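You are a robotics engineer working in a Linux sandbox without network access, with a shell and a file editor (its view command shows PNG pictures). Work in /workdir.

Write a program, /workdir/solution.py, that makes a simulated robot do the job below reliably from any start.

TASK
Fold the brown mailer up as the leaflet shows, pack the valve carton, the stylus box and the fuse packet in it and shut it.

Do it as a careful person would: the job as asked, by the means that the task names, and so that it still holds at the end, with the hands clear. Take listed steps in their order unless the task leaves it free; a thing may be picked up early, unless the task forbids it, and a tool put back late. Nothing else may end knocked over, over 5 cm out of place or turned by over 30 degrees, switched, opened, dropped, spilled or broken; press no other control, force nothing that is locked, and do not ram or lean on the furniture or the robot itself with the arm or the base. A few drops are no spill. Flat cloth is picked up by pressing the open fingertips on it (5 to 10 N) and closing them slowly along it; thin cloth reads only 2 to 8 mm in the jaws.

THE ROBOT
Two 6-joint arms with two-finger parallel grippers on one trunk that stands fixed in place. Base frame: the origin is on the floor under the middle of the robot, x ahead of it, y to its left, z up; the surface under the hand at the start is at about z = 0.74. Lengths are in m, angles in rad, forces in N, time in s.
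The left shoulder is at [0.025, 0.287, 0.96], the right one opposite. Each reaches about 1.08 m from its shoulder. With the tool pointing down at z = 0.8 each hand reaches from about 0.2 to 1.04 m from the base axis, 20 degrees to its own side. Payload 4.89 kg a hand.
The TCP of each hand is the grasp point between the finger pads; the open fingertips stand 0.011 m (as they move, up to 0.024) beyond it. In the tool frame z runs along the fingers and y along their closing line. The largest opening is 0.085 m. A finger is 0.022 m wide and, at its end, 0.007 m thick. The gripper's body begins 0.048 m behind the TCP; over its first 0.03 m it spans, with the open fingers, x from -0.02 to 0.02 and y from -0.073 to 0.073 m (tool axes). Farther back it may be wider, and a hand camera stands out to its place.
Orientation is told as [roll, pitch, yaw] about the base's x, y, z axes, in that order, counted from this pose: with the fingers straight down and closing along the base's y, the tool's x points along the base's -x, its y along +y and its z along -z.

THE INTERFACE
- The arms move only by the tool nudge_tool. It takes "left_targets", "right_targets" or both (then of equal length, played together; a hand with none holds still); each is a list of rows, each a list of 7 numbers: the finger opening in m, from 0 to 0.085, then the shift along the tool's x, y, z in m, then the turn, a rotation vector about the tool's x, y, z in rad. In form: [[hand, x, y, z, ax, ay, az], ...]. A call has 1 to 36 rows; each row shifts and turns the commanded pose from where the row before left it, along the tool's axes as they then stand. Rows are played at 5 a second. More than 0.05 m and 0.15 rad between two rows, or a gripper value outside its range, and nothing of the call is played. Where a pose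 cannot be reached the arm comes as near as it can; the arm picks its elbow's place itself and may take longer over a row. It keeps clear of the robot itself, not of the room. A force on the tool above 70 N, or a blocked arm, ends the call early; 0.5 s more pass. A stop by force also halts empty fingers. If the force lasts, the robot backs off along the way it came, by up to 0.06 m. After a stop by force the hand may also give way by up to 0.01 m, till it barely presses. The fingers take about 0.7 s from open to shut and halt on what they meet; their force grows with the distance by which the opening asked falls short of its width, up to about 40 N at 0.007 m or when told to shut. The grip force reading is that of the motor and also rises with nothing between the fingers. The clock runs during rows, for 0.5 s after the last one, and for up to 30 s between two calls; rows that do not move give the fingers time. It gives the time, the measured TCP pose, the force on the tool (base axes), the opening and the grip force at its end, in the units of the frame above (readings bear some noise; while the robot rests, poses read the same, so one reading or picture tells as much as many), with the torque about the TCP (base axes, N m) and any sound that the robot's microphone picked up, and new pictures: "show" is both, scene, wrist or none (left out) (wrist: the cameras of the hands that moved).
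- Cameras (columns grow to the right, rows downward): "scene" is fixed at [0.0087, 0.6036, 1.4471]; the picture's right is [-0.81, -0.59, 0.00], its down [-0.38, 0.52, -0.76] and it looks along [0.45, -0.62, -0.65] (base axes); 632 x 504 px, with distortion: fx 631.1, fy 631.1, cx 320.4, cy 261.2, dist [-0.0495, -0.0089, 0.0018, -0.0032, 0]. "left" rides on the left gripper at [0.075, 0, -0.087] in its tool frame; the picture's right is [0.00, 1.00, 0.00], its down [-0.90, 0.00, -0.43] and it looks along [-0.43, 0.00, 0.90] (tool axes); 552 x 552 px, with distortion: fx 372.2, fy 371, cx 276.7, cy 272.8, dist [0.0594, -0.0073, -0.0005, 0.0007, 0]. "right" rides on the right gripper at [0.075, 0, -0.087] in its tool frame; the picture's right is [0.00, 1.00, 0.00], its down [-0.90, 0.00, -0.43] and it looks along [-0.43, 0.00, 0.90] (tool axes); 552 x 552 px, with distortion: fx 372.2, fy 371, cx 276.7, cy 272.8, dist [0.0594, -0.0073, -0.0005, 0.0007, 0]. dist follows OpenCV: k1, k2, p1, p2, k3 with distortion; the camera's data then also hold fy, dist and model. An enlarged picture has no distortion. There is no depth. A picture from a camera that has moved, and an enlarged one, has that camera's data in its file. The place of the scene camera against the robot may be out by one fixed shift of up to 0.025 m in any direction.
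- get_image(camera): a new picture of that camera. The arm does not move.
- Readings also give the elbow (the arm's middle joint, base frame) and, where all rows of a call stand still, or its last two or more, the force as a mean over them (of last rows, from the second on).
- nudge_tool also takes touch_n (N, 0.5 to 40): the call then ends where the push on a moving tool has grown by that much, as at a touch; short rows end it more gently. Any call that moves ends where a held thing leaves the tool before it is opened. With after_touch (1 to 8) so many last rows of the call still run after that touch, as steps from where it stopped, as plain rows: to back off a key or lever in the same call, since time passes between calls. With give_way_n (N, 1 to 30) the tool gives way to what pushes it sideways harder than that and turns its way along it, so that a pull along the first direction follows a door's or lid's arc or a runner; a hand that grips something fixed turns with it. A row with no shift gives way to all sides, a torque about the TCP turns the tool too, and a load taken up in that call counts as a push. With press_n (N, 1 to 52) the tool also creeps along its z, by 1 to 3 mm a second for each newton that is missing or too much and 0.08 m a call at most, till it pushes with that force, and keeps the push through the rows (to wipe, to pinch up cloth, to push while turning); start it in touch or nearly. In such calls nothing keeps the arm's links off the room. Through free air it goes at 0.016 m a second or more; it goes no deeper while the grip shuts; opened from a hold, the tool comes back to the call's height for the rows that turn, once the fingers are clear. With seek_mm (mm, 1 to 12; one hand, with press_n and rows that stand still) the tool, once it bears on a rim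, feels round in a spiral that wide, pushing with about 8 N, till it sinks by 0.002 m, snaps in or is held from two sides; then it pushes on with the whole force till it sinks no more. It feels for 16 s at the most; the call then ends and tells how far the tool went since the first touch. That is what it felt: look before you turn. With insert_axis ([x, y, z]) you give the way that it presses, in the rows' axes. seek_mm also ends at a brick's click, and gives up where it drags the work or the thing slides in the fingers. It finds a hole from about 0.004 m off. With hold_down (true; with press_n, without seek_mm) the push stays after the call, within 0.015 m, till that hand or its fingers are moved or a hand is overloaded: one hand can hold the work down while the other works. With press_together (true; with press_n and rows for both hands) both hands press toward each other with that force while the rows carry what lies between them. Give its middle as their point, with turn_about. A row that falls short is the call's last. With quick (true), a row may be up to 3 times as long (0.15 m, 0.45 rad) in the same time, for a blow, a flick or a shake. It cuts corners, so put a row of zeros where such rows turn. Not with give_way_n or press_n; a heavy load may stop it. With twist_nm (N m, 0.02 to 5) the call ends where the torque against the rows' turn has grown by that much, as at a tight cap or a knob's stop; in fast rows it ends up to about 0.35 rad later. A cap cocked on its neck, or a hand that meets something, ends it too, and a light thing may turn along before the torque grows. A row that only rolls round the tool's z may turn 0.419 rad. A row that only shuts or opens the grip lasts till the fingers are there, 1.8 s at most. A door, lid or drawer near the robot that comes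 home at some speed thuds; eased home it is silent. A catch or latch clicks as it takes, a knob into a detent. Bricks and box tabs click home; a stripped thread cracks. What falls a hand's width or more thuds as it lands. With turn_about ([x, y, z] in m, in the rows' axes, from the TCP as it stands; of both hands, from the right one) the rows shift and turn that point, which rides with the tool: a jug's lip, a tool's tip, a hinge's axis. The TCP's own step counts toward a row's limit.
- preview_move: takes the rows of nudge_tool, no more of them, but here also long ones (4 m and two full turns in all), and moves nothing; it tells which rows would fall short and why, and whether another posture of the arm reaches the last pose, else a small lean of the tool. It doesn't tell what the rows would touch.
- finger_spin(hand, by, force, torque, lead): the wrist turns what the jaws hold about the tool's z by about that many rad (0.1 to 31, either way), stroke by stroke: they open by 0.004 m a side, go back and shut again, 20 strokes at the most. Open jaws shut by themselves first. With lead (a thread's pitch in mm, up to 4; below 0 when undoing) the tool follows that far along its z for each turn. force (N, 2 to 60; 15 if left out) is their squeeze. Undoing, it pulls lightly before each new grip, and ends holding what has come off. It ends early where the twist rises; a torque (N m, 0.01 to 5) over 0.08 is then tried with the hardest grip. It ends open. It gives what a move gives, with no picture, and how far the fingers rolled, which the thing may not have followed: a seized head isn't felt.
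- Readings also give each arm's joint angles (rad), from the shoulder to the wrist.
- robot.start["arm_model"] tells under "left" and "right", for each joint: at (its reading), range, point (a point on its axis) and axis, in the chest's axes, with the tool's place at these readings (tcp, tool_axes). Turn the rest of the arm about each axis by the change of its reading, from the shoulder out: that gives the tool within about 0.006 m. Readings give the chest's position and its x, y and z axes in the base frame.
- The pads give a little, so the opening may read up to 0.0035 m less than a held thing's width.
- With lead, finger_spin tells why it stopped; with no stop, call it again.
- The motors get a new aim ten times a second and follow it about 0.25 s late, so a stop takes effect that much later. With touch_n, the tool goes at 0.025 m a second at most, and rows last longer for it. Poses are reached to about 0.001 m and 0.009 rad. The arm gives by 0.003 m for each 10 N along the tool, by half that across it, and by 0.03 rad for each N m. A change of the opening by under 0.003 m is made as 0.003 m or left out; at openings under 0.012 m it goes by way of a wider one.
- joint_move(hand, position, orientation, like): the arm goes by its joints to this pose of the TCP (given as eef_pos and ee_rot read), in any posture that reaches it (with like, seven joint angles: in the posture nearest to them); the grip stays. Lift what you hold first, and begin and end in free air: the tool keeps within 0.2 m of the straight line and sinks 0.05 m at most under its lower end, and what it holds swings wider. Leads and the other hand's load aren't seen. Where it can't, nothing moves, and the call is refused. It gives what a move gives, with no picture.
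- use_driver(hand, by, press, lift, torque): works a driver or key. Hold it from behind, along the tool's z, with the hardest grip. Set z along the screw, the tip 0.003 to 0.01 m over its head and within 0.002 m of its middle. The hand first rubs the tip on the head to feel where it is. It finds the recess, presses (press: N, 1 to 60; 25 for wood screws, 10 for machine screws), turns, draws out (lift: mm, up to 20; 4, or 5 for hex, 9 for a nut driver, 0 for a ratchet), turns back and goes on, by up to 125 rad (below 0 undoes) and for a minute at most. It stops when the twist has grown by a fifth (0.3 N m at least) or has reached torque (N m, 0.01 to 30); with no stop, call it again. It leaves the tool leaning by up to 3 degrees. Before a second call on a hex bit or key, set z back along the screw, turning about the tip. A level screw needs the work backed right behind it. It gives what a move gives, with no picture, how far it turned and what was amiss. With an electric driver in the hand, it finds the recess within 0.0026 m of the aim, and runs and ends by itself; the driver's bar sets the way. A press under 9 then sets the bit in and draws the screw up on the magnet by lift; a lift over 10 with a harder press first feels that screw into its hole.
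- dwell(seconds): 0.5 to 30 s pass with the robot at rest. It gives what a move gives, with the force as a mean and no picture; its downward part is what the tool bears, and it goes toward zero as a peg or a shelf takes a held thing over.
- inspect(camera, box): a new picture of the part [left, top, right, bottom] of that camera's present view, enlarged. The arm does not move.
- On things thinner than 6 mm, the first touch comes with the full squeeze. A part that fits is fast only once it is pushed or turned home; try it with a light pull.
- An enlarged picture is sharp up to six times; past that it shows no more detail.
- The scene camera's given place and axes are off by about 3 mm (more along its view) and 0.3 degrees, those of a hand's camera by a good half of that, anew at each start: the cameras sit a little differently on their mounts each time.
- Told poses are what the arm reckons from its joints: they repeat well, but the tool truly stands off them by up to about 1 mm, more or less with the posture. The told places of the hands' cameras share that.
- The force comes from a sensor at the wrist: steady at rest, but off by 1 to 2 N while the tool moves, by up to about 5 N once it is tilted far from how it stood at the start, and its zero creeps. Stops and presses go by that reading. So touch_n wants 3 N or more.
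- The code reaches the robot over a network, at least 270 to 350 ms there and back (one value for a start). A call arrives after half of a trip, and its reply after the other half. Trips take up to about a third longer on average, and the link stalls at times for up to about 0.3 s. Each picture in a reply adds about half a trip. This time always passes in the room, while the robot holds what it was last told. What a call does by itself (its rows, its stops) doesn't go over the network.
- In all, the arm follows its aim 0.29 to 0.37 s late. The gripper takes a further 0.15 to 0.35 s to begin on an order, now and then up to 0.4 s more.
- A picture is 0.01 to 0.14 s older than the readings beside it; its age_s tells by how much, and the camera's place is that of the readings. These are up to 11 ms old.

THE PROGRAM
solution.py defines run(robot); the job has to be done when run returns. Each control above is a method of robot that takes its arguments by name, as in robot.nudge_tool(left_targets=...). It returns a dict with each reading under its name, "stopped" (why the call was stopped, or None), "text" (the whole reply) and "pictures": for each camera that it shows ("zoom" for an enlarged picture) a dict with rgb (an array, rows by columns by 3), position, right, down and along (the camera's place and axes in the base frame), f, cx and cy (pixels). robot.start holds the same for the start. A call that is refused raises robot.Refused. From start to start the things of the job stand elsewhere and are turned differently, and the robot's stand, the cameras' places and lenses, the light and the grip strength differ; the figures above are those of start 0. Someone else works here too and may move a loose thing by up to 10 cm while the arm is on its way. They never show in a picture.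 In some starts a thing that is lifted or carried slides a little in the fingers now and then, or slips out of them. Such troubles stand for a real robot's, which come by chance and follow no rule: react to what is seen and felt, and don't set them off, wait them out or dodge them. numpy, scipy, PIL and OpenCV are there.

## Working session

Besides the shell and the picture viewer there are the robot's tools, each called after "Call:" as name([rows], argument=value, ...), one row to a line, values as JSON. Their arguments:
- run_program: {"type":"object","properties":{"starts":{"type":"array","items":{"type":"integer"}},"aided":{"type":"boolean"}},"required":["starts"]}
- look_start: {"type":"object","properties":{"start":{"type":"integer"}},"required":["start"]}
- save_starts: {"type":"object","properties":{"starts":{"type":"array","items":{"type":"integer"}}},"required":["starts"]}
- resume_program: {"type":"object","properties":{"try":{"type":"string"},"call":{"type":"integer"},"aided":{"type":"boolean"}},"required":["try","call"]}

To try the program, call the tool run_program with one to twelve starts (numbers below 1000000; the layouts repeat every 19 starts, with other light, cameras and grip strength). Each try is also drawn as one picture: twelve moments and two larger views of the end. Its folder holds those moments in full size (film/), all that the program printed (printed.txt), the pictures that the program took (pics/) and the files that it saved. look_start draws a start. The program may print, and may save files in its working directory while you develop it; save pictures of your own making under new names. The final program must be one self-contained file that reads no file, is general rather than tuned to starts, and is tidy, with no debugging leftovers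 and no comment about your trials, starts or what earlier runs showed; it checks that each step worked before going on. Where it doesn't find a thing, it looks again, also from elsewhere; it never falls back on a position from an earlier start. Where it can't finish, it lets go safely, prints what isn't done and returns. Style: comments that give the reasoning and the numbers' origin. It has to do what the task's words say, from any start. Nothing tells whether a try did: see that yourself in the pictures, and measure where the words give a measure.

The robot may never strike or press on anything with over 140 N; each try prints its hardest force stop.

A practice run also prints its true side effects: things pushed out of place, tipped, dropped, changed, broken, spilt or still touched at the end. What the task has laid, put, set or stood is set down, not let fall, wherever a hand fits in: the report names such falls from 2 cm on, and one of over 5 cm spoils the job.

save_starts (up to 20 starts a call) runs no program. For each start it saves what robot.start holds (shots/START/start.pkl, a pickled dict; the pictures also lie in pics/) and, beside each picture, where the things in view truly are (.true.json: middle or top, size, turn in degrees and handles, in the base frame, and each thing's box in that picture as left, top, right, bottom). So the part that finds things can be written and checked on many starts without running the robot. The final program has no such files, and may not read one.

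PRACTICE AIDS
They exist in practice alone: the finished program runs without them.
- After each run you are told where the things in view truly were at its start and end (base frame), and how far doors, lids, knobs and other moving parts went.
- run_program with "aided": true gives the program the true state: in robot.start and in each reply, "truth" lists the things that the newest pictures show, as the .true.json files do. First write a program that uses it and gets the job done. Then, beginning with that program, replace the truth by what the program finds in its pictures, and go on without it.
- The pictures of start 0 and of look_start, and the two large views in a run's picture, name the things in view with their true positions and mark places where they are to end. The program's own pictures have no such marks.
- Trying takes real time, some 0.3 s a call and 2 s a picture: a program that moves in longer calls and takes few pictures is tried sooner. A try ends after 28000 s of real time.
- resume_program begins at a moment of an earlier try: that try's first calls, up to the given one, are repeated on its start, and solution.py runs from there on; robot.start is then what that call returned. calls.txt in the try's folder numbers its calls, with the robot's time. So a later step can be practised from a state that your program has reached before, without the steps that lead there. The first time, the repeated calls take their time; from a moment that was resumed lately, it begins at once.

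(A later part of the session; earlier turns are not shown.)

Call:
run_program(starts=[58,59,67,69,71,73,74,75], aided=true)

```text
start 58: the program ran to its end; ended at 1376 s after 401 calls; force stops 0; side effects: none; picture: runs/059_start58/film.png
truly, at the start (base frame, m): brown mailer middle [0.532, -0.033, 0.741], turned 54.0 degrees; valve carton middle [0.517, 0.278, 0.752], turned -11.0 degrees; brown mailer inside top [0.528, -0.031, 0.743], turned 54.0 degrees; stylus box middle [0.543, -0.278, 0.749], turned -18.0 degrees; fuse packet middle [0.673, -0.171, 0.748], turned 22.0 degrees; brown mailer right inner wall middle [0.638, 0.114, 0.741], turned to -0.0 degrees (shut 90.0, open 0.0); brown mailer right back ear middle [0.531, 0.1, 0.741], turned to 0.0 degrees (shut 90.0, open 0.0); brown mailer right lid wing middle [0.46, 0.14, 0.741], turned to 0.0 degrees (shut 90.0, open 0.0); brown mailer right wall top middle [0.62, 0.088, 0.741], turned to -0.0 degrees (shut 90.0, open 0.0); brown mailer right outer wall middle [0.601, 0.062, 0.741], turned to -0.0 degrees (shut 90.0, open 0.0); brown mailer right front ear middle [0.659, 0.007, 0.741], turned to -0.0 degrees (shut 90.0, open 0.0); brown mailer back wall middle [0.466, 0.014, 0.741], turned to -0.0 degrees (shut 90.0, open 0.0); brown mailer lid middle [0.402, 0.061, 0.741], turned to -0.0 degrees (shut 90.0, open 0.0); brown mailer tuck flap middle [0.342, 0.105, 0.741], turned to -0.0 degrees (shut 90.0, open 0.0); brown mailer left front ear middle [0.533, -0.166, 0.741], turned to -0.0 degrees (shut 90.0, open 0.0); brown mailer front wall middle [0.596, -0.08, 0.741], turned to 0.0 degrees (shut 90.0, open 0.0)
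truly, at the end (base frame, m): brown mailer middle [0.488, 0.037, 0.741], turned -89.0 degrees; valve carton middle [0.487, 0.087, 0.755], turned 3.0 degrees; brown mailer inside top [0.492, 0.037, 0.743], turned -89.0 degrees; stylus box middle [0.491, -0.018, 0.752], turned 1.0 degrees; fuse packet middle [0.49, 0.037, 0.751], turned 2.0 degrees; brown mailer left lid wing middle [0.537, 0.136, 0.85], turned to 0.0 degrees (shut 90.0, open 0.0); brown mailer tuck flap middle [0.538, 0.038, 0.925], turned to 0.1 degrees (shut 90.0, open 0.0); brown mailer left wall top middle [0.486, 0.123, 0.799], turned to 91.8 degrees (shut 90.0, open 0.0); brown mailer right lid wing middle [0.54, -0.06, 0.85], turned to 0.9 degrees (shut 90.0, open 0.0); brown mailer right wall top middle [0.49, -0.087, 0.79], turned to 51.8 degrees (shut 90.0, open 0.0); brown mailer left outer wall middle [0.486, 0.126, 0.771], turned to 89.5 degrees (shut 90.0, open 0.0); brown mailer left front ear middle [0.457, 0.122, 0.77], turned to 89.4 degrees (shut 90.0, open 0.0); brown mailer left inner wall middle [0.486, 0.119, 0.771], turned to 87.5 degrees (shut 90.0, open 0.0); brown mailer lid middle [0.538, 0.038, 0.849], turned to 0.1 degrees (shut 90.0, open 0.0); brown mailer right inner wall middle [0.489, -0.058, 0.8], turned to 63.9 degrees (shut 90.0, open 0.0); brown mailer right outer wall middle [0.489, -0.069, 0.764], turned to 51.1 degrees (shut 90.0, open 0.0)
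truly, parts that move: brown mailer right inner wall turns from 90 (shut) to 0 (open) degrees: -0 at the start, -0.1 to 108.2 on the way, 63.9 at the end; brown mailer right back ear turns from 90 (shut) to 0 (open) degrees: 0 at the start, -38.2 to 158.7 on the way, 89.1 at the end; brown mailer right lid wing turns from 90 (shut) to 0 (open) degrees: 0 at the start, 0 to 1.5 on the way, 0.9 at the end; brown mailer right wall top turns from 90 (shut) to 0 (open) degrees: -0 at the start, -0 to 98.2 on the way, 51.8 at the end; brown mailer right outer wall turns from 90 (shut) to 0 (open) degrees: -0 at the start, -0 to 90.5 on the way, 51.1 at the end; brown mailer right front ear turns from 90 (shut) to 0 (open) degrees: -0 at the start, -22.2 to 160.8 on the way, 88.4 at the end; brown mailer back wall turns from 90 (shut) to 0 (open) degrees: -0 at the start, -0 to 150.5 on the way, 90.2 at the end; brown mailer lid turns from 90 (shut) to 0 (open) degrees: -0 at the start, -0 to 11.1 on the way, 0.1 at the end
Not done: 397 the mailer cannot be made out

start 59: the program ran to its end; ended at 1222 s after 342 calls; force stops 0; side effects: none; picture: runs/059_start59/film.png
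truly, at the start (base frame, m): brown mailer middle [0.479, -0.013, 0.741], turned -82.0 degrees; valve carton middle [0.555, 0.313, 0.752], turned 87.0 degrees; brown mailer inside top [0.483, -0.012, 0.743], turned -82.0 degrees; brown mailer left lid wing middle [0.623, 0.108, 0.741], turned to 0.0 degrees (shut 90.0, open 0.0); brown mailer left back ear middle [0.542, 0.105, 0.741], turned to 0.0 degrees (shut 90.0, open 0.0); brown mailer left wall top middle [0.457, 0.136, 0.741], turned to -0.0 degrees (shut 90.0, open 0.0); brown mailer left inner wall middle [0.453, 0.167, 0.741], turned to -0.0 degrees (shut 90.0, open 0.0); brown mailer left outer wall middle [0.462, 0.104, 0.741], turned to -0.0 degrees (shut 90.0, open 0.0); brown mailer lid middle [0.637, 0.011, 0.741], turned to -0.0 degrees (shut 90.0, open 0.0); brown mailer back wall middle [0.559, -0.001, 0.741], turned to -0.0 degrees (shut 90.0, open 0.0); brown mailer tuck flap middle [0.711, 0.022, 0.741], turned to -0.0 degrees (shut 90.0, open 0.0); mailer leaflet middle [0.87, 0.113, 0.873], turned -100.0 degrees; brown mailer left front ear middle [0.385, 0.082, 0.741], turned to -0.0 degrees (shut 90.0, open 0.0); brown mailer right lid wing middle [0.652, -0.086, 0.741], turned to 0.0 degrees (shut 90.0, open 0.0); brown mailer front wall middle [0.4, -0.025, 0.741], turned to 0.0 degrees (shut 90.0, open 0.0); brown mailer right back ear middle [0.573, -0.107, 0.741], turned to 0.0 degrees (shut 90.0, open 0.0)
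truly, at the end (base frame, m): brown mailer left wall top middle [0.471, 0.083, 0.799], turned to 92.7 degrees (shut 90.0, open 0.0); brown mailer right wall top middle [0.485, -0.087, 0.799], turned to 94.0 degrees (shut 90.0, open 0.0); brown mailer left outer wall middle [0.471, 0.086, 0.771], turned to 89.5 degrees (shut 90.0, open 0.0); brown mailer left lid wing middle [0.473, 0.074, 0.776], turned to 92.0 degrees (shut 90.0, open 0.0); brown mailer right outer wall middle [0.486, -0.09, 0.771], turned to 89.5 degrees (shut 90.0, open 0.0); brown mailer right lid wing middle [0.486, -0.078, 0.776], turned to 92.5 degrees (shut 90.0, open 0.0); brown mailer right inner wall middle [0.485, -0.083, 0.771], turned to 85.3 degrees (shut 90.0, open 0.0); brown mailer lid middle [0.479, -0.002, 0.797], turned to 91.4 degrees (shut 90.0, open 0.0); brown mailer front wall middle [0.427, -0.006, 0.77], turned to 89.2 degrees (shut 90.0, open 0.0); brown mailer back wall middle [0.529, 0.002, 0.771], turned to 91.2 degrees (shut 90.0, open 0.0)
truly, parts that move: brown mailer left lid wing turns from 90 (shut) to 0 (open) degrees: 0 at the start, -1.4 to 172 on the way, 92 at the end; brown mailer left back ear turns from 90 (shut) to 0 (open) degrees: 0 at the start, -31.8 to 161.7 on the way, 89.5 at the end; brown mailer left wall top turns from 90 (shut) to 0 (open) degrees: -0 at the start, -1 to 98.5 on the way, 92.7 at the end; brown mailer left inner wall turns from 90 (shut) to 0 (open) degrees: -0 at the start, -0 to 108.2 on the way, 86.6 at the end; brown mailer left outer wall turns from 90 (shut) to 0 (open) degrees: -0 at the start, -0.7 to 90.5 on the way, 89.5 at the end; brown mailer lid turns from 90 (shut) to 0 (open) degrees: -0 at the start, -9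 to 91.4 on the way, 91.4 at the end; brown mailer back wall turns from 90 (shut) to 0 (open) degrees: -0 at the start, -0 to 149 on the way, 91.2 at the end; brown mailer tuck flap turns from 90 (shut) to 0 (open) degrees: -0 at the start, -4.3 to 112.3 on the way, 88.2 at the end
done 340

start 67: the program ran to its end; ended at 1218 s after 350 calls; force stops 0; side effects: none; picture: runs/059_start67/film.png
truly, at the start (base frame, m): brown mailer middle [0.489, 0.021, 0.741], turned -127.0 degrees; valve carton middle [0.562, 0.316, 0.752], turned -151.0 degrees; brown mailer inside top [0.492, 0.019, 0.743], turned -127.0 degrees; stylus box middle [0.721, -0.354, 0.749], turned 15.0 degrees; fuse packet middle [0.801, -0.219, 0.748], turned -171.0 degrees; brown mailer right lid wing middle [0.557, -0.153, 0.741], turned to 0.0 degrees (shut 90.0, open 0.0); brown mailer tuck flap middle [0.676, -0.12, 0.741], turned to -0.0 degrees (shut 90.0, open 0.0); brown mailer left inner wall middle [0.598, 0.166, 0.741], turned to -0.0 degrees (shut 90.0, open 0.0); brown mailer lid middle [0.616, -0.075, 0.741], turned to -0.0 degrees (shut 90.0, open 0.0); brown mailer left wall top middle [0.579, 0.141, 0.741], turned to -0.0 degrees (shut 90.0, open 0.0); brown mailer right back ear middle [0.487, -0.112, 0.741], turned to 0.0 degrees (shut 90.0, open 0.0); brown mailer left outer wall middle [0.559, 0.115, 0.741], turned to -0.0 degrees (shut 90.0, open 0.0); brown mailer left front ear middle [0.49, 0.155, 0.741], turned to -0.0 degrees (shut 90.0, open 0.0); brown mailer left back ear middle [0.616, 0.06, 0.741], turned to 0.0 degrees (shut 90.0, open 0.0); brown mailer back wall middle [0.553, -0.027, 0.741], turned to -0.0 degrees (shut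 90.0, open 0.0); brown mailer left lid wing middle [0.675, 0.004, 0.741], turned to 0.0 degrees (shut 90.0, open 0.0)
truly, at the end (base frame, m): brown mailer left wall top middle [0.516, 0.081, 0.799], turned to 93.1 degrees (shut 90.0, open 0.0); brown mailer right wall top middle [0.517, -0.089, 0.799], turned to 91.8 degrees (shut 90.0, open 0.0); brown mailer left outer wall middle [0.516, 0.085, 0.771], turned to 89.5 degrees (shut 90.0, open 0.0); brown mailer left lid wing middle [0.517, 0.073, 0.776], turned to 91.9 degrees (shut 90.0, open 0.0); brown mailer left inner wall middle [0.516, 0.078, 0.771], turned to 86.2 degrees (shut 90.0, open 0.0); brown mailer right outer wall middle [0.517, -0.092, 0.771], turned to 89.5 degrees (shut 90.0, open 0.0); brown mailer right lid wing middle [0.518, -0.08, 0.776], turned to 90.8 degrees (shut 90.0, open 0.0); brown mailer right inner wall middle [0.517, -0.085, 0.771], turned to 87.4 degrees (shut 90.0, open 0.0); brown mailer lid middle [0.517, -0.004, 0.797], turned to 91.4 degrees (shut 90.0, open 0.0); brown mailer front wall middle [0.465, -0.004, 0.77], turned to 89.2 degrees (shut 90.0, open 0.0); brown mailer tuck flap middle [0.468, -0.004, 0.769], turned to 88.1 degrees (shut 90.0, open 0.0); brown mailer back wall middle [0.567, -0.004, 0.771], turned to 91.2 degrees (shut 90.0, open 0.0)
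truly, parts that move: brown mailer right lid wing turns from 90 (shut) to 0 (open) degrees: 0 at the start, 0 to 172 on the way, 90.8 at the end; brown mailer tuck flap turns from 90 (shut) to 0 (open) degrees: -0 at the start, -2.8 to 110.7 on the way, 88.1 at the end; brown mailer left inner wall turns from 90 (shut) to 0 (open) degrees: -0 at the start, -0 to 100.1 on the way, 86.2 at the end; brown mailer lid turns from 90 (shut) to 0 (open) degrees: -0 at the start, -9.3 to 91.4 on the way, 91.4 at the end; brown mailer left wall top turns from 90 (shut) to 0 (open) degrees: -0 at the start, -1.2 to 98.2 on the way, 93.1 at the end; brown mailer right back ear turns from 90 (shut) to 0 (open) degrees: 0 at the start, -29.2 to 153 on the way, 89.5 at the end; brown mailer left outer wall turns from 90 (shut) to 0 (open) degrees: -0 at the start, -0.1 to 90.5 on the way, 89.5 at the end; brown mailer left front ear turns from 90 (shut) to 0 (open) degrees: -0 at the start, -18.9 to 163.2 on the way, 89.4 at the end
done 348

start 69: the program ran to its end; ended at 173 s after 65 calls; force stops 0; side effects: none; picture: runs/059_start69/film.png
truly, at the start (base frame, m): brown mailer middle [0.411, -0.024, 0.741], turned -92.0 degrees; valve carton middle [0.623, 0.199, 0.752], turned 164.0 degrees; brown mailer inside top [0.415, -0.024, 0.743], turned -92.0 degrees; stylus box middle [0.527, -0.221, 0.749], turned -169.0 degrees; fuse packet middle [0.425, -0.3, 0.748], turned 42.0 degrees; mailer leaflet middle [0.827, 0.032, 0.873], turned -82.0 degrees; brown mailer left lid wing middle [0.575, 0.068, 0.741], turned to 0.0 degrees (shut 90.0, open 0.0); brown mailer left back ear middle [0.494, 0.08, 0.741], turned to 0.0 degrees (shut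 90.0, open 0.0); brown mailer right inner wall middle [0.405, -0.205, 0.741], turned to -0.0 degrees (shut 90.0, open 0.0); brown mailer left inner wall middle [0.418, 0.157, 0.741], turned to -0.0 degrees (shut 90.0, open 0.0); brown mailer tuck flap middle [0.646, -0.033, 0.741], turned to -0.0 degrees (shut 90.0, open 0.0); brown mailer left wall top middle [0.417, 0.126, 0.741], turned to -0.0 degrees (shut 90.0, open 0.0); brown mailer lid middle [0.571, -0.03, 0.741], turned to -0.0 degrees (shut 90.0, open 0.0); brown mailer right wall top middle [0.406, -0.174, 0.741], turned to -0.0 degrees (shut 90.0, open 0.0); brown mailer left outer wall middle [0.416, 0.093, 0.741], turned to -0.0 degrees (shut 90.0, open 0.0); brown mailer right back ear middle [0.486, -0.134, 0.741], turned to 0.0 degrees (shut 90.0, open 0.0)
truly, at the end (base frame, m): brown mailer middle [0.411, -0.024, 0.741], turned -92.0 degrees; valve carton middle [0.623, 0.199, 0.752], turned 164.0 degrees; brown mailer inside top [0.415, -0.024, 0.743], turned -92.0 degrees; stylus box middle [0.547, -0.39, 0.749], turned 180.0 degrees; fuse packet middle [0.428, -0.39, 0.748], turned 0.0 degrees; brown mailer right inner wall middle [0.405, -0.205, 0.741], turned to -0.0 degrees (shut 90.0, open 0.0); brown mailer left inner wall middle [0.418, 0.157, 0.741], turned to -0.0 degrees (shut 90.0, open 0.0); brown mailer right wall top middle [0.406, -0.174, 0.741], turned to -0.0 degrees (shut 90.0, open 0.0); brown mailer left wall top middle [0.417, 0.126, 0.741], turned to -0.0 degrees (shut 90.0, open 0.0); brown mailer right outer wall middle [0.407, -0.142, 0.741], turned to -0.0 degrees (shut 90.0, open 0.0); brown mailer right back ear middle [0.486, -0.134, 0.741], turned to 0.0 degrees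 (shut 90.0, open 0.0); brown mailer left outer wall middle [0.416, 0.093, 0.741], turned to -0.0 degrees (shut 90.0, open 0.0); brown mailer right front ear middle [0.328, -0.129, 0.741], turned to -0.0 degrees (shut 90.0, open 0.0); brown mailer left back ear middle [0.494, 0.08, 0.741], turned to 0.0 degrees (shut 90.0, open 0.0); brown mailer right lid wing middle [0.567, -0.128, 0.741], turned to 0.0 degrees (shut 90.0, open 0.0); brown mailer left front ear middle [0.336, 0.086, 0.741], turned to -0.0 degrees (shut 90.0, open 0.0)
truly, parts that move: brown mailer left lid wing turns from 90 (shut) to 0 (open) degrees: 0 at the start, 0 to 0 on the way, 0 at the end; brown mailer left back ear turns from 90 (shut) to 0 (open) degrees: 0 at the start, 0 to 0 on the way, 0 at the end; brown mailer right inner wall turns from 90 (shut) to 0 (open) degrees: -0 at the start, -0 to -0 on the way, -0 at the end; brown mailer left inner wall turns from 90 (shut) to 0 (open) degrees: -0 at the start, -0 to -0 on the way, -0 at the end; brown mailer tuck flap turns from 90 (shut) to 0 (open) degrees: -0 at the start, -0 to -0 on the way, -0 at the end; brown mailer left wall top turns from 90 (shut) to 0 (open) degrees: -0 at the start, -0 to -0 on the way, -0 at the end; brown mailer lid turns from 90 (shut) to 0 (open) degrees: -0 at the start, -0 to -0 on the way, -0 at the end; brown mailer right wall top turns from 90 (shut) to 0 (open) degrees: -0 at the start, -0 to -0 on the way, -0 at the end
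Not done: 63 the valve carton cannot be picked up

start 71: the program ran to its end; ended at 1265 s after 367 calls; force stops 1, the hardest at 70 N; side effects: none; picture: runs/059_start71/film.png
truly, at the start (base frame, m): brown mailer middle [0.417, -0.084, 0.741], turned -115.0 degrees; valve carton middle [0.636, 0.332, 0.752], turned 72.0 degrees; brown mailer inside top [0.421, -0.086, 0.743], turned -115.0 degrees; stylus box middle [0.504, -0.334, 0.749], turned -114.0 degrees; fuse packet middle [0.578, -0.347, 0.748], turned -54.0 degrees; brown mailer right lid wing middle [0.521, -0.24, 0.741], turned to 0.0 degrees (shut 90.0, open 0.0); brown mailer tuck flap middle [0.63, -0.183, 0.741], turned to -0.0 degrees (shut 90.0, open 0.0); brown mailer left inner wall middle [0.494, 0.08, 0.741], turned to -0.0 degrees (shut 90.0, open 0.0); brown mailer left wall top middle [0.48, 0.052, 0.741], turned to -0.0 degrees (shut 90.0, open 0.0); brown mailer lid middle [0.562, -0.151, 0.741], turned to -0.0 degrees (shut 90.0, open 0.0); brown mailer right back ear middle [0.444, -0.215, 0.741], turned to 0.0 degrees (shut 90.0, open 0.0); brown mailer left back ear middle [0.534, -0.02, 0.741], turned to 0.0 degrees (shut 90.0, open 0.0); brown mailer left outer wall middle [0.467, 0.023, 0.741], turned to -0.0 degrees (shut 90.0, open 0.0); mailer leaflet middle [0.891, 0.1, 0.873], turned -102.0 degrees; brown mailer left lid wing middle [0.603, -0.062, 0.741], turned to 0.0 degrees (shut 90.0, open 0.0); brown mailer left front ear middle [0.391, 0.047, 0.741], turned to -0.0 degrees (shut 90.0, open 0.0)
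truly, at the end (base frame, m): brown mailer middle [0.487, -0.006, 0.741], turned -88.0 degrees; brown mailer left wall top middle [0.484, 0.079, 0.799], turned to 93.2 degrees (shut 90.0, open 0.0); brown mailer right wall top middle [0.49, -0.091, 0.799], turned to 94.1 degrees (shut 90.0, open 0.0); brown mailer left outer wall middle [0.484, 0.083, 0.771], turned to 89.5 degrees (shut 90.0, open 0.0); brown mailer right outer wall middle [0.49, -0.094, 0.771], turned to 89.5 degrees (shut 90.0, open 0.0); brown mailer left lid wing middle [0.486, 0.071, 0.776], turned to 91.4 degrees (shut 90.0, open 0.0); brown mailer left inner wall middle [0.485, 0.076, 0.771], turned to 86.1 degrees (shut 90.0, open 0.0); brown mailer right lid wing middle [0.491, -0.082, 0.776], turned to 91.4 degrees (shut 90.0, open 0.0); brown mailer right inner wall middle [0.49, -0.087, 0.771], turned to 85.2 degrees (shut 90.0, open 0.0); brown mailer lid middle [0.488, -0.006, 0.797], turned to 91.4 degrees (shut 90.0, open 0.0); brown mailer front wall middle [0.435, -0.008, 0.77], turned to 89.2 degrees (shut 90.0, open 0.0); brown mailer back wall middle [0.538, -0.004, 0.771], turned to 91.2 degrees (shut 90.0, open 0.0)
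truly, parts that move: brown mailer right lid wing turns from 90 (shut) to 0 (open) degrees: 0 at the start, 0 to 172 on the way, 91.4 at the end; brown mailer tuck flap turns from 90 (shut) to 0 (open) degrees: -0 at the start, -4.9 to 109.6 on the way, 88.1 at the end; brown mailer left inner wall turns from 90 (shut) to 0 (open) degrees: -0 at the start, -0 to 109.3 on the way, 86.1 at the end; brown mailer left wall top turns from 90 (shut) to 0 (open) degrees: -0 at the start, -1.1 to 98.2 on the way, 93.2 at the end; brown mailer lid turns from 90 (shut) to 0 (open) degrees: -0 at the start, -8.8 to 91.4 on the way, 91.4 at the end; brown mailer right back ear turns from 90 (shut) to 0 (open) degrees: 0 at the start, -35.4 to 158.7 on the way, 89.5 at the end; brown mailer left back ear turns from 90 (shut) to 0 (open) degrees: 0 at the start, -35.4 to 161.9 on the way, 89.5 at the end; brown mailer left outer wall turns from 90 (shut) to 0 (open) degrees: -0 at the start, -0.1 to 90.5 on the way, 89.5 at the end
done 365

start 73: the program ran to its end; ended at 155 s after 55 calls; force stops 0; side effects: none; picture: runs/059_start73/film.png
truly, at the start (base frame, m): brown mailer middle [0.492, -0.049, 0.741], turned -97.0 degrees; valve carton middle [0.576, 0.289, 0.752], turned 174.0 degrees; brown mailer inside top [0.496, -0.05, 0.743], turned -97.0 degrees; stylus box middle [0.785, -0.185, 0.749], turned -177.0 degrees; fuse packet middle [0.621, -0.353, 0.748], turned 12.0 degrees; brown mailer right inner wall middle [0.471, -0.23, 0.741], turned to -0.0 degrees (shut 90.0, open 0.0); brown mailer right wall top middle [0.475, -0.198, 0.741], turned to -0.0 degrees (shut 90.0, open 0.0); brown mailer right outer wall middle [0.478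, -0.166, 0.741], turned to -0.0 degrees (shut 90.0, open 0.0); brown mailer right back ear middle [0.558, -0.165, 0.741], turned to 0.0 degrees (shut 90.0, open 0.0); brown mailer right front ear middle [0.401, -0.147, 0.741], turned to -0.0 degrees (shut 90.0, open 0.0); brown mailer left inner wall middle [0.512, 0.131, 0.741], turned to -0.0 degrees (shut 90.0, open 0.0); brown mailer right lid wing middle [0.639, -0.165, 0.741], turned to 0.0 degrees (shut 90.0, open 0.0); brown mailer left wall top middle [0.509, 0.099, 0.741], turned to -0.0 degrees (shut 90.0, open 0.0); brown mailer left outer wall middle [0.505, 0.067, 0.741], turned to -0.0 degrees (shut 90.0, open 0.0); brown mailer left front ear middle [0.425, 0.066, 0.741], turned to -0.0 degrees (shut 90.0, open 0.0); brown mailer left back ear middle [0.582, 0.048, 0.741], turned to 0.0 degrees (shut 90.0, open 0.0)
truly, at the end (base frame, m): brown mailer middle [0.492, -0.049, 0.741], turned -97.0 degrees; valve carton middle [0.575, 0.391, 0.752], turned 180.0 degrees; brown mailer inside top [0.496, -0.05, 0.743], turned -97.0 degrees; stylus box middle [0.729, -0.428, 0.749], turned 177.0 degrees; fuse packet middle [0.624, -0.39, 0.748], turned 0.0 degrees; brown mailer right inner wall middle [0.471, -0.23, 0.741], turned to -0.0 degrees (shut 90.0, open 0.0); brown mailer right wall top middle [0.475, -0.198, 0.741], turned to -0.0 degrees (shut 90.0, open 0.0); brown mailer right outer wall middle [0.478, -0.166, 0.741], turned to -0.0 degrees (shut 90.0, open 0.0); brown mailer right front ear middle [0.401, -0.147, 0.741], turned to -0.0 degrees (shut 90.0, open 0.0); brown mailer right back ear middle [0.558, -0.165, 0.741], turned to 0.0 degrees (shut 90.0, open 0.0); brown mailer left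 inner wall middle [0.512, 0.131, 0.741], turned to -0.0 degrees (shut 90.0, open 0.0); brown mailer left wall top middle [0.509, 0.099, 0.741], turned to -0.0 degrees (shut 90.0, open 0.0); brown mailer right lid wing middle [0.639, -0.165, 0.741], turned to 0.0 degrees (shut 90.0, open 0.0); brown mailer left front ear middle [0.425, 0.066, 0.741], turned to -0.0 degrees (shut 90.0, open 0.0); brown mailer left outer wall middle [0.505, 0.067, 0.741], turned to -0.0 degrees (shut 90.0, open 0.0); brown mailer front wall middle [0.412, -0.04, 0.741], turned to 0.0 degrees (shut 90.0, open 0.0)
truly, parts that move: brown mailer right inner wall turns from 90 (shut) to 0 (open) degrees: -0 at the start, -0 to -0 on the way, -0 at the end; brown mailer right wall top turns from 90 (shut) to 0 (open) degrees: -0 at the start, -0 to -0 on the way, -0 at the end; brown mailer right outer wall turns from 90 (shut) to 0 (open) degrees: -0 at the start, -0 to -0 on the way, -0 at the end; brown mailer right back ear turns from 90 (shut) to 0 (open) degrees: 0 at the start, 0 to 0 on the way, 0 at the end; brown mailer right front ear turns from 90 (shut) to 0 (open) degrees: -0 at the start, -0 to -0 on the way, -0 at the end; brown mailer left inner wall turns from 90 (shut) to 0 (open) degrees: -0 at the start, -0 to -0 on the way, -0 at the end; brown mailer right lid wing turns from 90 (shut) to 0 (open) degrees: 0 at the start, 0 to 0 on the way, 0 at the end; brown mailer left wall top turns from 90 (shut) to 0 (open) degrees: -0 at the start, -0 to -0 on the way, -0 at the end
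Not done: 53 stopped in row 3 (right hand): the arm was blocked; the commanded pose is now the measured one

start 74: the program ran to its end; ended at 1262 s after 352 calls; force stops 0; side effects: none; picture: runs/059_start74/film.png
truly, at the start (base frame, m): brown mailer middle [0.468, -0.125, 0.741], turned -96.0 degrees; valve carton middle [0.57, 0.135, 0.752], turned -40.0 degrees; brown mailer inside top [0.472, -0.125, 0.743], turned -96.0 degrees; stylus box middle [0.582, -0.343, 0.749], turned -31.0 degrees; fuse packet middle [0.438, -0.414, 0.748], turned -152.0 degrees; brown mailer left inner wall middle [0.488, 0.055, 0.741], turned to -0.0 degrees (shut 90.0, open 0.0); brown mailer left back ear middle [0.559, -0.027, 0.741], turned to 0.0 degrees (shut 90.0, open 0.0); brown mailer left wall top middle [0.485, 0.024, 0.741], turned to -0.0 degrees (shut 90.0, open 0.0); brown mailer left lid wing middle [0.638, -0.045, 0.741], turned to 0.0 degrees (shut 90.0, open 0.0); brown mailer left outer wall middle [0.481, -0.008, 0.741], turned to -0.0 degrees (shut 90.0, open 0.0); mailer leaflet middle [0.84, -0.054, 0.873], turned -97.0 degrees; brown mailer left front ear middle [0.401, -0.009, 0.741], turned to -0.0 degrees (shut 90.0, open 0.0); brown mailer back wall middle [0.548, -0.134, 0.741], turned to -0.0 degrees (shut 90.0, open 0.0); brown mailer lid middle [0.627, -0.142, 0.741], turned to -0.0 degrees (shut 90.0, open 0.0); brown mailer right inner wall middle [0.449, -0.305, 0.741], turned to -0.0 degrees (shut 90.0, open 0.0); brown mailer right wall top middle [0.452, -0.274, 0.741], turned to -0.0 degrees (shut 90.0, open 0.0)
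truly, at the end (base frame, m): brown mailer middle [0.471, -0.005, 0.741], turned -87.0 degrees; brown mailer left wall top middle [0.465, 0.08, 0.799], turned to 93.5 degrees (shut 90.0, open 0.0); brown mailer right wall top middle [0.476, -0.09, 0.799], turned to 93.9 degrees (shut 90.0, open 0.0); brown mailer left outer wall middle [0.465, 0.083, 0.771], turned to 89.5 degrees (shut 90.0, open 0.0); brown mailer left lid wing middle [0.467, 0.071, 0.776], turned to 91.6 degrees (shut 90.0, open 0.0); brown mailer right outer wall middle [0.476, -0.094, 0.771], turned to 89.5 degrees (shut 90.0, open 0.0); brown mailer left inner wall middle [0.466, 0.076, 0.771], turned to 85.8 degrees (shut 90.0, open 0.0); brown mailer right lid wing middle [0.476, -0.081, 0.776], turned to 92.0 degrees (shut 90.0, open 0.0); brown mailer right inner wall middle [0.476, -0.086, 0.771], turned to 85.4 degrees (shut 90.0, open 0.0); brown mailer lid middle [0.471, -0.005, 0.797], turned to 91.4 degrees (shut 90.0, open 0.0); brown mailer front wall middle [0.419, -0.008, 0.77], turned to 89.2 degrees (shut 90.0, open 0.0); brown mailer back wall middle [0.521, -0.002, 0.771], turned to 91.2 degrees (shut 90.0, open 0.0)
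truly, parts that move: brown mailer left inner wall turns from 90 (shut) to 0 (open) degrees: -0 at the start, -0 to 100.1 on the way, 85.8 at the end; brown mailer left back ear turns from 90 (shut) to 0 (open) degrees: 0 at the start, -34.2 to 161.5 on the way, 89.5 at the end; brown mailer left wall top turns from 90 (shut) to 0 (open) degrees: -0 at the start, -1.1 to 98.3 on the way, 93.5 at the end; brown mailer left lid wing turns from 90 (shut) to 0 (open) degrees: 0 at the start, -1.5 to 172 on the way, 91.6 at the end; brown mailer left outer wall turns from 90 (shut) to 0 (open) degrees: -0 at the start, -0.1 to 90.5 on the way, 89.5 at the end; brown mailer left front ear turns from 90 (shut) to 0 (open) degrees: -0 at the start, -24 to 163.2 on the way, 89.4 at the end; brown mailer back wall turns from 90 (shut) to 0 (open) degrees: -0 at the start, -0 to 149.6 on the way, 91.2 at the end; brown mailer lid turns from 90 (shut) to 0 (open) degrees: -0 at the start, -9.1 to 91.4 on the way, 91.4 at the end
done 350

start 75: the program ran to its end; ended at 1337 s after 391 calls; force stops 0; side effects: none; picture: runs/059_start75/film.png
truly, at the start (base frame, m): brown mailer middle [0.431, 0.066, 0.741], turned -114.0 degrees; valve carton middle [0.673, 0.254, 0.752], turned -73.0 degrees; brown mailer inside top [0.435, 0.065, 0.743], turned -114.0 degrees; stylus box middle [0.602, -0.309, 0.749], turned -167.0 degrees; fuse packet middle [0.697, -0.118, 0.748], turned -77.0 degrees; brown mailer left wall top middle [0.493, 0.203, 0.741], turned to -0.0 degrees (shut 90.0, open 0.0); brown mailer left inner wall middle [0.506, 0.232, 0.741], turned to -0.0 degrees (shut 90.0, open 0.0); brown mailer left outer wall middle [0.48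, 0.173, 0.741], turned to -0.0 degrees (shut 90.0, open 0.0); brown mailer left back ear middle [0.547, 0.132, 0.741], turned to 0.0 degrees (shut 90.0, open 0.0); brown mailer left front ear middle [0.403, 0.197, 0.741], turned to -0.0 degrees (shut 90.0, open 0.0); brown mailer left lid wing middle [0.617, 0.09, 0.741], turned to 0.0 degrees (shut 90.0, open 0.0); brown mailer back wall middle [0.505, 0.033, 0.741], turned to -0.0 degrees (shut 90.0, open 0.0); brown mailer front wall middle [0.358, 0.099, 0.741], turned to 0.0 degrees (shut 90.0, open 0.0); brown mailer lid middle [0.577, 0.001, 0.741], turned to -0.0 degrees (shut 90.0, open 0.0); brown mailer right lid wing middle [0.537, -0.089, 0.741], turned to 0.0 degrees (shut 90.0, open 0.0); brown mailer right back ear middle [0.459, -0.064, 0.741], turned to 0.0 degrees (shut 90.0, open 0.0)
truly, at the end (base frame, m): brown mailer middle [0.509, -0.003, 0.741], turned -89.0 degrees; brown mailer left wall top middle [0.507, 0.082, 0.799], turned to 92.1 degrees (shut 90.0, open 0.0); brown mailer right wall top middle [0.511, -0.088, 0.799], turned to 93.7 degrees (shut 90.0, open 0.0); brown mailer left outer wall middle [0.507, 0.085, 0.771], turned to 89.5 degrees (shut 90.0, open 0.0); brown mailer left lid wing middle [0.508, 0.073, 0.776], turned to 91.7 degrees (shut 90.0, open 0.0); brown mailer left inner wall middle [0.507, 0.078, 0.771], turned to 87.2 degrees (shut 90.0, open 0.0); brown mailer right outer wall middle [0.511, -0.092, 0.771], turned to 89.5 degrees (shut 90.0, open 0.0); brown mailer right lid wing middle [0.511, -0.079, 0.776], turned to 92.0 degrees (shut 90.0, open 0.0); brown mailer right inner wall middle [0.51, -0.084, 0.771], turned to 85.6 degrees (shut 90.0, open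 0.0); brown mailer lid middle [0.509, -0.003, 0.797], turned to 91.4 degrees (shut 90.0, open 0.0); brown mailer front wall middle [0.457, -0.004, 0.77], turned to 89.2 degrees (shut 90.0, open 0.0); brown mailer tuck flap middle [0.46, -0.004, 0.77], turned to 88.2 degrees (shut 90.0, open 0.0); brown mailer back wall middle [0.56, -0.002, 0.771], turned to 91.2 degrees (shut 90.0, open 0.0)
truly, parts that move: brown mailer left wall top turns from 90 (shut) to 0 (open) degrees: -0 at the start, -1.2 to 98.3 on the way, 92.1 at the end; brown mailer left inner wall turns from 90 (shut) to 0 (open) degrees: -0 at the start, -0 to 103.6 on the way, 87.2 at the end; brown mailer left outer wall turns from 90 (shut) to 0 (open) degrees: -0 at the start, -0.1 to 90.5 on the way, 89.5 at the end; brown mailer left back ear turns from 90 (shut) to 0 (open) degrees: 0 at the start, -28 to 162.7 on the way, 89.5 at the end; brown mailer left front ear turns from 90 (shut) to 0 (open) degrees: -0 at the start, -25 to 163.8 on the way, 89.4 at the end; brown mailer left lid wing turns from 90 (shut) to 0 (open) degrees: 0 at the start, -1.5 to 172 on the way, 91.7 at the end; brown mailer back wall turns from 90 (shut) to 0 (open) degrees: -0 at the start, -0.1 to 148.2 on the way, 91.2 at the end; brown mailer front wall turns from 90 (shut) to 0 (open) degrees: 0 at the start, 0 to 147 on the way, 89.2 at the end
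done 389
```

```bash
cd /workdir; python dev/sum.py runs/059_* 2>&1 | cut -c1-800
```

```text
## runs/059_start58
   [10]   calib 1296 144 [ 1.1  0.1  1.6  0.1 -0.1 -0. ]
   [17]   calib 1222 123 [ 0.7  0.2  3.4 -0.  -0.1 -0. ]
   [67] drag        r err -65.2,-0.5,-17.4 48/275 UNSOUND moved -6,-22,31
   [67] drag        r err -65.2,-0.5,-17.4 48/275 UNSOUND moved -6,-22,31
   [68] -           r err -65.3,-0.7,-17.3 106/537 UNSOUND moved -6,-22,31
   [68] -           r err -65.3,-0.7,-17.3 106/537 UNSOUND moved -6,-22,31
   [395] land        r err -0.0,-2.4,+0.1 223/97 UNSOUND
   [396] -           r err +0.2,-2.9,+0.8 422/288 UNSOUND f=97(89) Lw=-4(0)
   [397] -           r err -0.1,-2.6,+0.8 617/430 UNSOUND f=96(89) b=94(90) lid=-6(0) Lw=-8(0)
   [397] FAILED the mailer cannot be made out
|0 drag mv2,-19,9 drag mv-6,-22,31 [68]MOVED-6,-22,31 [69]MOVED35,25,48 drag mv16,16,9 drag mv9,3,3 |83 478 -9 -87 lift:b=26(27) mv-1,1,2 swin:b=67(68) bend:b=90(90) |118 |120 477 -9 -86 pr8.7 pris:f=22(21) bend:f=88(87) mv-0,4,1 |153 fold:Rbe=93(90) fold:Rfe=95(92) fold:Lbe=97(93) fold:Lfe=97(92)/Lbe=97(93) |193 bend:b=91(91) bend:f=86(88) lift:Lout=34(36) click se61.1 seat:Lout=76(90) lift:Rout=34 se62.9 seat:Rout=83(90) |268 486 -8 -85  valve -42 -16 -35 37 -28,-0,15 ,0,0   valve -66 -39 -36 37 -52,-0,15 ,1,0  [304]MOVED-7,-3,-0  stylu None 262,2,9 ,1,0   stylu None 262,2,9 ,1,0  [320]MOVED-7,0,-0  stylu None 261,-2,9 ,1,0   stylu None 261,-2,9 ,1,0  [336]MOVED-7,0,-1  stylu None 262,-1,9 ,1,0   stylu None 262,-1,9 ,1,0  [350]MOVED-8,-0,-1  stylu 10 45 -20 30 30,6,12 ,-1,0   stylu 30 64
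  err {'l': [-0.2, 0.6, 0.0], 'r': [-1.0, -2.3, 0.2]} miss 5.73
## runs/059_start59
   [10]             r err +1.6,-3.5,+0.1 305/20
   [10]   calib 1319 144 [ 2.4  0.1  3.7 -0.   0.1 -0.1]
   [17]   calib 1294 146 [ 1.4 -1.   0.6 -0.   0.2  0.2]
   [340]   stands out 0 493 61
   [340]   lid steps [1, 1, 1, 1, 1, 1, 1, 3, 3, 4, 12, 31, 52] 91.4
   [340] DONE
|0 drag mv2,-1,2 |59 464 -2 -88 lift:b=26(27) mv-2,2,2 swin:b=67(68) bend:b=88(89) |93 |95 464 -1 -87 pr7.7 pris:f=22(21) bend:f=87(87) mv-0,6,2 |128 fold:Rbe=92(91) fold:Rfe=92(89) fold:Lbe=95(92) fold:Lfe=96(92) |168 bend:b=89(89) bend:f=91(87) lift:Lout=34(37) click se61.0 seat:Lout=91(90) lift:Rout=37(39) click se60.8 seat:Rout=78(90) |241 475 -1 -85  valve -41 -15 -36 37 -28,-1,15 ,1,0   valve -66 -38 -36 36 -52,-0,15 ,1,0   stylu 7 41 -16 33 28,10,12 ,0,0   stylu 31 66 -16 33 52,9,12 ,-1,0   fuse -26 12 -18 27 -4,5,11 ,0,0  |297 fold:tuck=57(55) fold:Rw=97(93) fold:Lw=98(92)
  err {'l': [-0.1, 0.4, -0.2], 'r': [-1.5, -1.6, 0.2]} miss 0.24
## runs/059_start67
   [10]   calib 1191 211 [ 0.3 -0.1  2.9  0.2 -0.   0.1]
   [17]   calib 1174 313 [ 0.8  2.1 -0.9 -0.  -0.  -0.2]
   [348]   stands out 0 509 50
   [348]   lid steps [1, 1, 1, 1, 0, 0, 3, 3, 3, 5, 20, 45, 59] 91.4
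   [348] DONE
|0 drag mv1,-5,-14 drag mv5,-2,-2 |66 503 -5 -92 lift:b=26(26) swin:b=67(68) bend:b=89(88) |101 |103 502 -5 -91 pr9.2 pris:f=22(21) bend:f=94(86) mv-0,5,1 |136 fold:Rbe=91(88) fold:Rfe=91(89) fold:Lbe=96(92) fold:Lfe=96(93) |176 bend:b=89(89) bend:f=90(87) lift:Lout=34(37) click se60.9 seat:Lout=83(90) lift:Rout=34 click se61.1 seat:Rout=78(90) |249 511 -8 -90  valve -38 -12 -33 40 -24,2,15 ,1,0   valve -67 -40 -32 40 -53,2,15 ,2,0   stylu 7 41 -16 33 23,10,12 ,-1,0   stylu 36 70 -16 33 53,10,12 ,-1,0   fuse -19 17 -15 29 -2,8,11 ,0,0  |305 fold:tuck=56(54) fold:Rw=93(91) fold:Lw=96(92)
  err {'l': [-0.3, 0.4, -0.2], 'r': [2.2, -2.2, 0.1]} miss 0.3
## runs/059_start69
   [10]   calib 1333 126 [ 1.5  0.8  2.1  0.1 -0.1  0.1]
   [17]   calib 1309 123 [-2.1 -0.1 -2.  -0.1  0.2 -0.2]
   [43]   spot valve None ([0.623, 0.199, 0.752], 164.0, 0)
   [47]   spot valve None ([0.623, 0.199, 0.752], 164.0, 0)
   [51]   spot valve None ([0.623, 0.199, 0.752], 164.0, 0)
   [55]   spot valve None ([0.623, 0.199, 0.752], 164.0, 0)
   [59]   spot valve None ([0.623, 0.199, 0.752], 164.0, 0)
   [63]   spot valve None ([0.623, 0.199, 0.752], 164.0, 0)
   [63] FAILED the valve carton cannot be picked up
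|0
  err {'l': [0.8, -0.2, -0.2], 'r': [2.0, 1.0, 0.1]} miss 0.05
## runs/059_start71
   [3]   spot valve (array([631., 330.]), 75, (72, 24, 24), np.float64(0.7)) ([0.636, 0.332, 0.752], 72.0, 0)
   [10]   calib 1180 269 [ 1.7  1.2 -1.4  0.2 -0.   0. ]
   [17]   calib 1232 246 [ 1.   0.2  2.3 -0.2  0.1  0.1]
   [57] STOP stopped in row 18 (right hand): the force on the tool passed its limit at 70 N (the readings are from after th
   [57] STUCK drag stopped in row 18 (right hand): the force on the t
   [365]   stands out 0 516 43
   [365]   lid steps [1, 1, 1, 1, 1, 0, 3, 3, 3, 4, 13, 31, 48] 91.4
   [365] DONE
|0 drag mv-50,-7,-2 drag mv23,-4,-14 drag mv15,-3,-3 drag mv7,-1,-1 |82 474 -7 -91 lift:b=27(28) mv-2,2,2 swin:b=67(67) bend:b=90(90) |118 |120 473 -6 -89 pr7.6 pris:f=22(21) bend:f=88(87) mv-0,6,1 |153 fold:Rfe=-3(-10)/Rbe=92(90) fold:Rfe=94(90) fold:Lbe=96(92) fold:Lfe=97(92) |193 bend:b=90(90) bend:f=90(88) lift:Lout=33(36) click se60.7 seat:Lout=83(90) lift:Rout=34 click se60.9 seat:Rout=83(90) |266 485 -7 -88  valve -39 -13 -30 42 -26,5,15 ,0,0   valve -67 -40 -31 42 -53,5,15 ,1,0   stylu 7 41 -19 30 26,6,12 ,-1,0   stylu 30 64 -20 30 49,5,12 ,-1,0   fuse -26 11 -17 28 -6,5,11 ,0,0  |322 fold:tuck=56(53) fold:Rw=92(92) fold:Lw=94(92)
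  err {'l': [0.6, -0.6, 0.0], 'r': [-0.5, -1.1, 0.1]} miss 0.27
## runs/059_start73
   [10]   calib 1112 322 [ 0.8  0.5 -1.6  0.1  0.  -0. ]
   [17]   calib 1194 256 [ 1.4 -1.8  2.2 -0.   0.2 -0.1]
   [47] STOP stopped in row 12 (right hand): the arm was blocked (forearm on something outside); the commanded pose is now
   [47] CARRY stopped in row 12 (right hand): the arm was blocked (forearm on something outside); the commanded pose is now the measured one
   [53] STOP stopped in row 3 (right hand): the arm was blocked; the commanded pose is now the measured one
   [53] FAILED stopped in row 3 (right hand): the arm was blocked; the commanded pose is now the measured one
|0
  err {'l': [0.7, 1.5, -0.3], 'r': [2.1, 2.7, -0.2]} miss 0.24
## runs/059_start74
   [3]   spot fuse  (array([ 434., -412.]), 26, (46, 38, 17), np.float64(0.8)) ([0.438, -0.414, 0.748], -152.0, 0)
   [10]             r err -1.2,-3.5,-0.1 290/35
   [10]   calib 1226 191 [ 0.4  2.2 -0.8  0.1 -0.  -0.3]
   [17]   calib 1272 167 [-0.7  0.2  2.3 -0.2 -0.   0.4]
   [350]   stands out 0 507 57
   [350]   lid steps [1, 1, 1, 1, 0, 0, 4, 4, 4, 7, 21, 43, 59] 91.4
   [350] DONE
|0 drag mv71,6,-0 drag mv30,5,0 drag mv17,5,-0 drag mv6,1,1 |69 456 -6 -89 lift:b=22(25) mv-2,1,2 swin:b=67(68) bend:b=90(89) |104 |106 456 -5 -88 pr8.2 pris:f=22(21) bend:f=89(88) mv-1,5,1 |139 fold:Rfe=-6(-11)/Rbe=94(91) fold:Rfe=93(90) fold:Lbe=96(92) fold:Lfe=97(93) |178 bend:b=90(90) bend:f=91(88) lift:Lout=34(37) click se60.8 seat:Lout=83(90) lift:Rout=34(36) click se60.7 seat:Rout=82(90) |251 466 -4 -87  valve -41 -14 -34 39 -27,2,15 ,0,0   valve -66 -39 -34 39 -52,2,15 ,1,0   stylu 5 39 -18 32 24,7,12 ,0,0   stylu 30 65 -18 31 49,7,12 ,0,0   fuse -29 9 -19 26 -8,4,11 ,0,0  |307 fold:tuck=57(54) fold:Rw=93(92) fold:Lw=96(92)
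  err {'l': [0.1, -0.4, -0.2], 'r': [-0.3, -1.9, 0.2]} miss 0.4
## runs/059_start75
   [10]   calib 1263 148 [-0.4  0.7  0.9 -0.  -0.   0.1]
   [17]   calib 1252 238 [-1.7  0.3 -1.1 -0.2  0.1  0.2]
   [36] CARRY stopped in row 12 (left hand): the held thing left the tool; the commanded pose is now the measured one
   [389]   stands out 0 507 55
   [389]   lid steps [1, 2, 1, 0, 0, 2, 4, 5, 4, 5, 15, 37, 57] 91.4
   [389] DONE
|0 drag mv7,-28,-10 drag mv11,-14,-5 drag mv10,-5,-3 drag mv6,2,-1 |90 497 -6 -91 lift:b=27(27) mv-1,1,1 swin:b=67(67) bend:b=89(88) |125 |127 496 -5 -91 pr6.1 pris:f=24(23) bend:f=88(88) mv-0,5,1 |160 fold:Rbe=93(91) fold:Rfe=91(88) fold:Lbe=97(94) fold:Lfe=98(93) |200 bend:b=89(89) bend:f=89(88) lift:Lout=33(36) click se61.1 seat:Lout=77(90) lift:Rout=36 click se61.5 seat:Rout=78(90) |274 508 -5 -89  valve -41 -15 -28 45 -27,9,15 ,0,0   valve -66 -39 -27 46 -52,8,15 ,1,0   stylu 6 40 -22 27 23,-1,12 ,0,0   stylu 34 68 -22 27 51,-2,12 ,-1,0   fuse None 256,-7,8 ,0,0   fuse None 256,-7,8 ,0,0   fuse -24 13 -17 27 -6,3,11 ,0,0  |346 fold:tuck=61(55) fold:Rw=92(92) fold:Lw=96(92)
  err {'l': [0.2, -0.8, -0.0], 'r': [1.2, 1.8, 0.2]} miss 0.33
```

```bash
cd /workdir; cat runs/059_start73/stop_53.txt | cut -c1-200; tail -5 runs/059_start73/trace.txt | cut -c1-120; grep -A60 "== sides" runs/059_start58/log.txt | cut -c1-150 | head -48
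```

```text
time_s: 150.6
left_eef_pos: [0.4396, 0.3005, 1.0633]
left_ee_rot: [0.004, -0.002, -0.002]
left_ft_force: [-0.2, 0.6, 0.5]
left_moment: [-0.1, -0.01, -0.01]
left_width: 0.0443
left_finger_force: 0.1
left_joint angles: [-0.037, -0.267, 0.0, 2.004, 1.738, 1.574, -0.038]
left_elbow: [-0.0519, 0.409, 1.3701]
right_eef_pos: [0.7226, -0.4284, 0.8936]
right_ee_rot: [0.007, 0.002, -0.024]
right_ft_force: [-0.5, -0.2, -0.1]
right_moment: [0.02, -0.07, -0.01]
right_width: 0.0853
right_finger_force: 0.1
right_joint angles: [-0.218, 0.515, 0.0, 1.574, 2.086, 1.564, -0.194]
right_elbow: [0.266, -0.4581, 1.3298]
right joints allow a turn about the tool's z of: [3.142, -2.793]
the right forearm leant on something, up to 25 N
chest position: [0.0, -0.0001, 0.9599]
chest axes: [[1.0, 0.0, 0.0], [0.0, 1.0, 0.0], [0.0, 0.0, 1.0]]
stops so far: 2
stopped in row 3 (right hand): the arm was blocked; the commanded pose is now the measured one
[51] - r [350.4, 279.0, 279.1] F[0 0 0] w56  |-1.1,-0.1,-0.1
[52] - r [351.8, 266.9, 180.6] F[0 0 0] w85  |-1.2,-0.1,-0.1
[53] - r [350.8, 273.3, 153.6] F[0 0 0] w85  |-1.2,-0.1,-0.1
[54] - l [-340.4, -92.2, 323.3] F[0 0 0] w44  |-1.2,-0.1,-0.1
[55] - r [256.0, -22.6, 310.2] F[0 0 0] w85  |-1.2,-0.1,-0.1
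[193] == sides t=760 edge=295 [487.  -8. -86.]
[198] bend_back   l err -0.3,+0.5,-0.0 249/21 b=91(91) Lfe=97(92) Lbe=97(93)
[203] bend_front  l err -0.5,+0.4,-0.1 232/20 f=86(88) Lfe=97(92) Lbe=98(93)
[211] lift_side   l err -0.6,+0.5,-0.2 233/18 Lfe=97(92) Lbe=98(93) Lout=34(36)
[222]   SOUND heard: click
[228]   seat 61.1 
[229] seat        l err -1.3,+0.4,-0.4 191/30 Lfe=94(89) Lbe=95(89) Lout=76(90) Ltop=87(92) Lin=77(88)
[232] -           r err -1.4,-2.6,-0.1 357/17 moved 0,-4,1
[234] -           r err -1.2,-2.4,+0.1 268/7
[239] land        r err -0.9,-2.2,+0.4 245/4
[247] lift_side   r err -0.8,-2.5,+0.4 242/9 Rout=34
[255]   (left tool) ['right']
[265]   seat 62.9 
[266] seat        r err -0.9,-2.4,+0.3 176/39 Rout=83(90) Rtop=92 Rin=95(108)
[268] == fill t=968 edge=295 [486.  -8. -85.]
[281] -           l err +0.6,+1.5,-0.1 323/27 Rtop=90(70) moved 1,4,-0
[282]   packed valve [-42. -16. -35.  37.] (array([-28.,  -0.,  15.]), 0, 0)
[288] push_item   l err +0.3,+0.9,-0.2 282/75 Rtop=90(54) Rin=90(63)
[289]   packed valve [-66. -39. -36.  37.] (array([-52.,  -0.,  15.]), 1, 0)
[304] -           r err -2.3,-2.0,+0.1 251/82 f=89 Rout=90(51) Rtop=90(50) Rin=90(64) moved -7,-3,-0
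[305]   packed stylu None (array([262.,   2.,   9.]), 1, 0)
[305]   packed stylu None (array([262.,   2.,   9.]), 1, 0)
[320] -           r err -1.8,-2.6,+0.3 246/83 Rout=90(50) Rtop=90(50) Rin=90(64) moved -7,0,-0
[321]   packed stylu None (array([261.,  -2.,   9.]), 1, 0)
[321]   packed stylu None (array([261.,  -2.,   9.]), 1, 0)
[336] -           r err -2.0,-2.0,+0.2 254/82 Rout=90(50) Rtop=90(51) Rin=90(64) moved -7,0,-1
[337]   packed stylu None (array([262.,  -1.,   9.]), 1, 0)
[337]   packed stylu None (array([262.,  -1.,   9.]), 1, 0)
[350] -           r err -1.7,-2.5,+0.1 257/97 Rout=90(45) Rtop=90(52) Rin=90(64) moved -8,-0,-1
[351]   packed stylu [ 10.  45. -20.  30.] (array([30.,  6., 12.]), -1, 0)
[357] push_item   r err -1.3,-2.6,+0.2 248/82 Rout=90(45) Rtop=90(52) Rin=90(64)
[358]   packed stylu [ 30.  64. -20.  30.] (array([51.,  6., 12.]), -1, 0)
[373] -           r err -1.1,-2.7,+0.2 259/100 Rout=90(46) Rtop=90(52) Rin=90(64) moved -12,0,-1
[374]   packed fuse  None (array([267.,   1.,   8.]), 0, 0)
[374]   packed fuse  None (array([267.,   1.,   8.]), 0, 0)
[387] -           r err -0.9,-2.6,+0.0 251/99 Rout=90(51) Rtop=90(52) Rin=90(64) moved -8,-0,-0
[388]   packed fuse  [-20.  18. -18.  27.] (array([ 2.,  6., 11.]), 1, 0)
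[388] == shut t=1330 edge=295 [483.  39. -89.]
[389] -           r err -0.8,-2.1,+0.1 243/89 Rout=90(51) Rtop=90(52) Rin=90(64)
[391] -           r err -0.3,-2.2,+0.1 245/89 Rin=90(64)
[395] land        r err -0.0,-2.4,+0.1 223/97 UNSOUND
[396] -           r err +0.2,-2.9,+0.8 422/288 UNSOUND f=97(89) Lw=-4(0)
[397] -           r err -0.1,-2.6,+0.8 617/430 UNSOUND f=96(89) b=94(90) lid=-6(0) Lw=-8(0)
[397] FAILED the mailer cannot be made out
```

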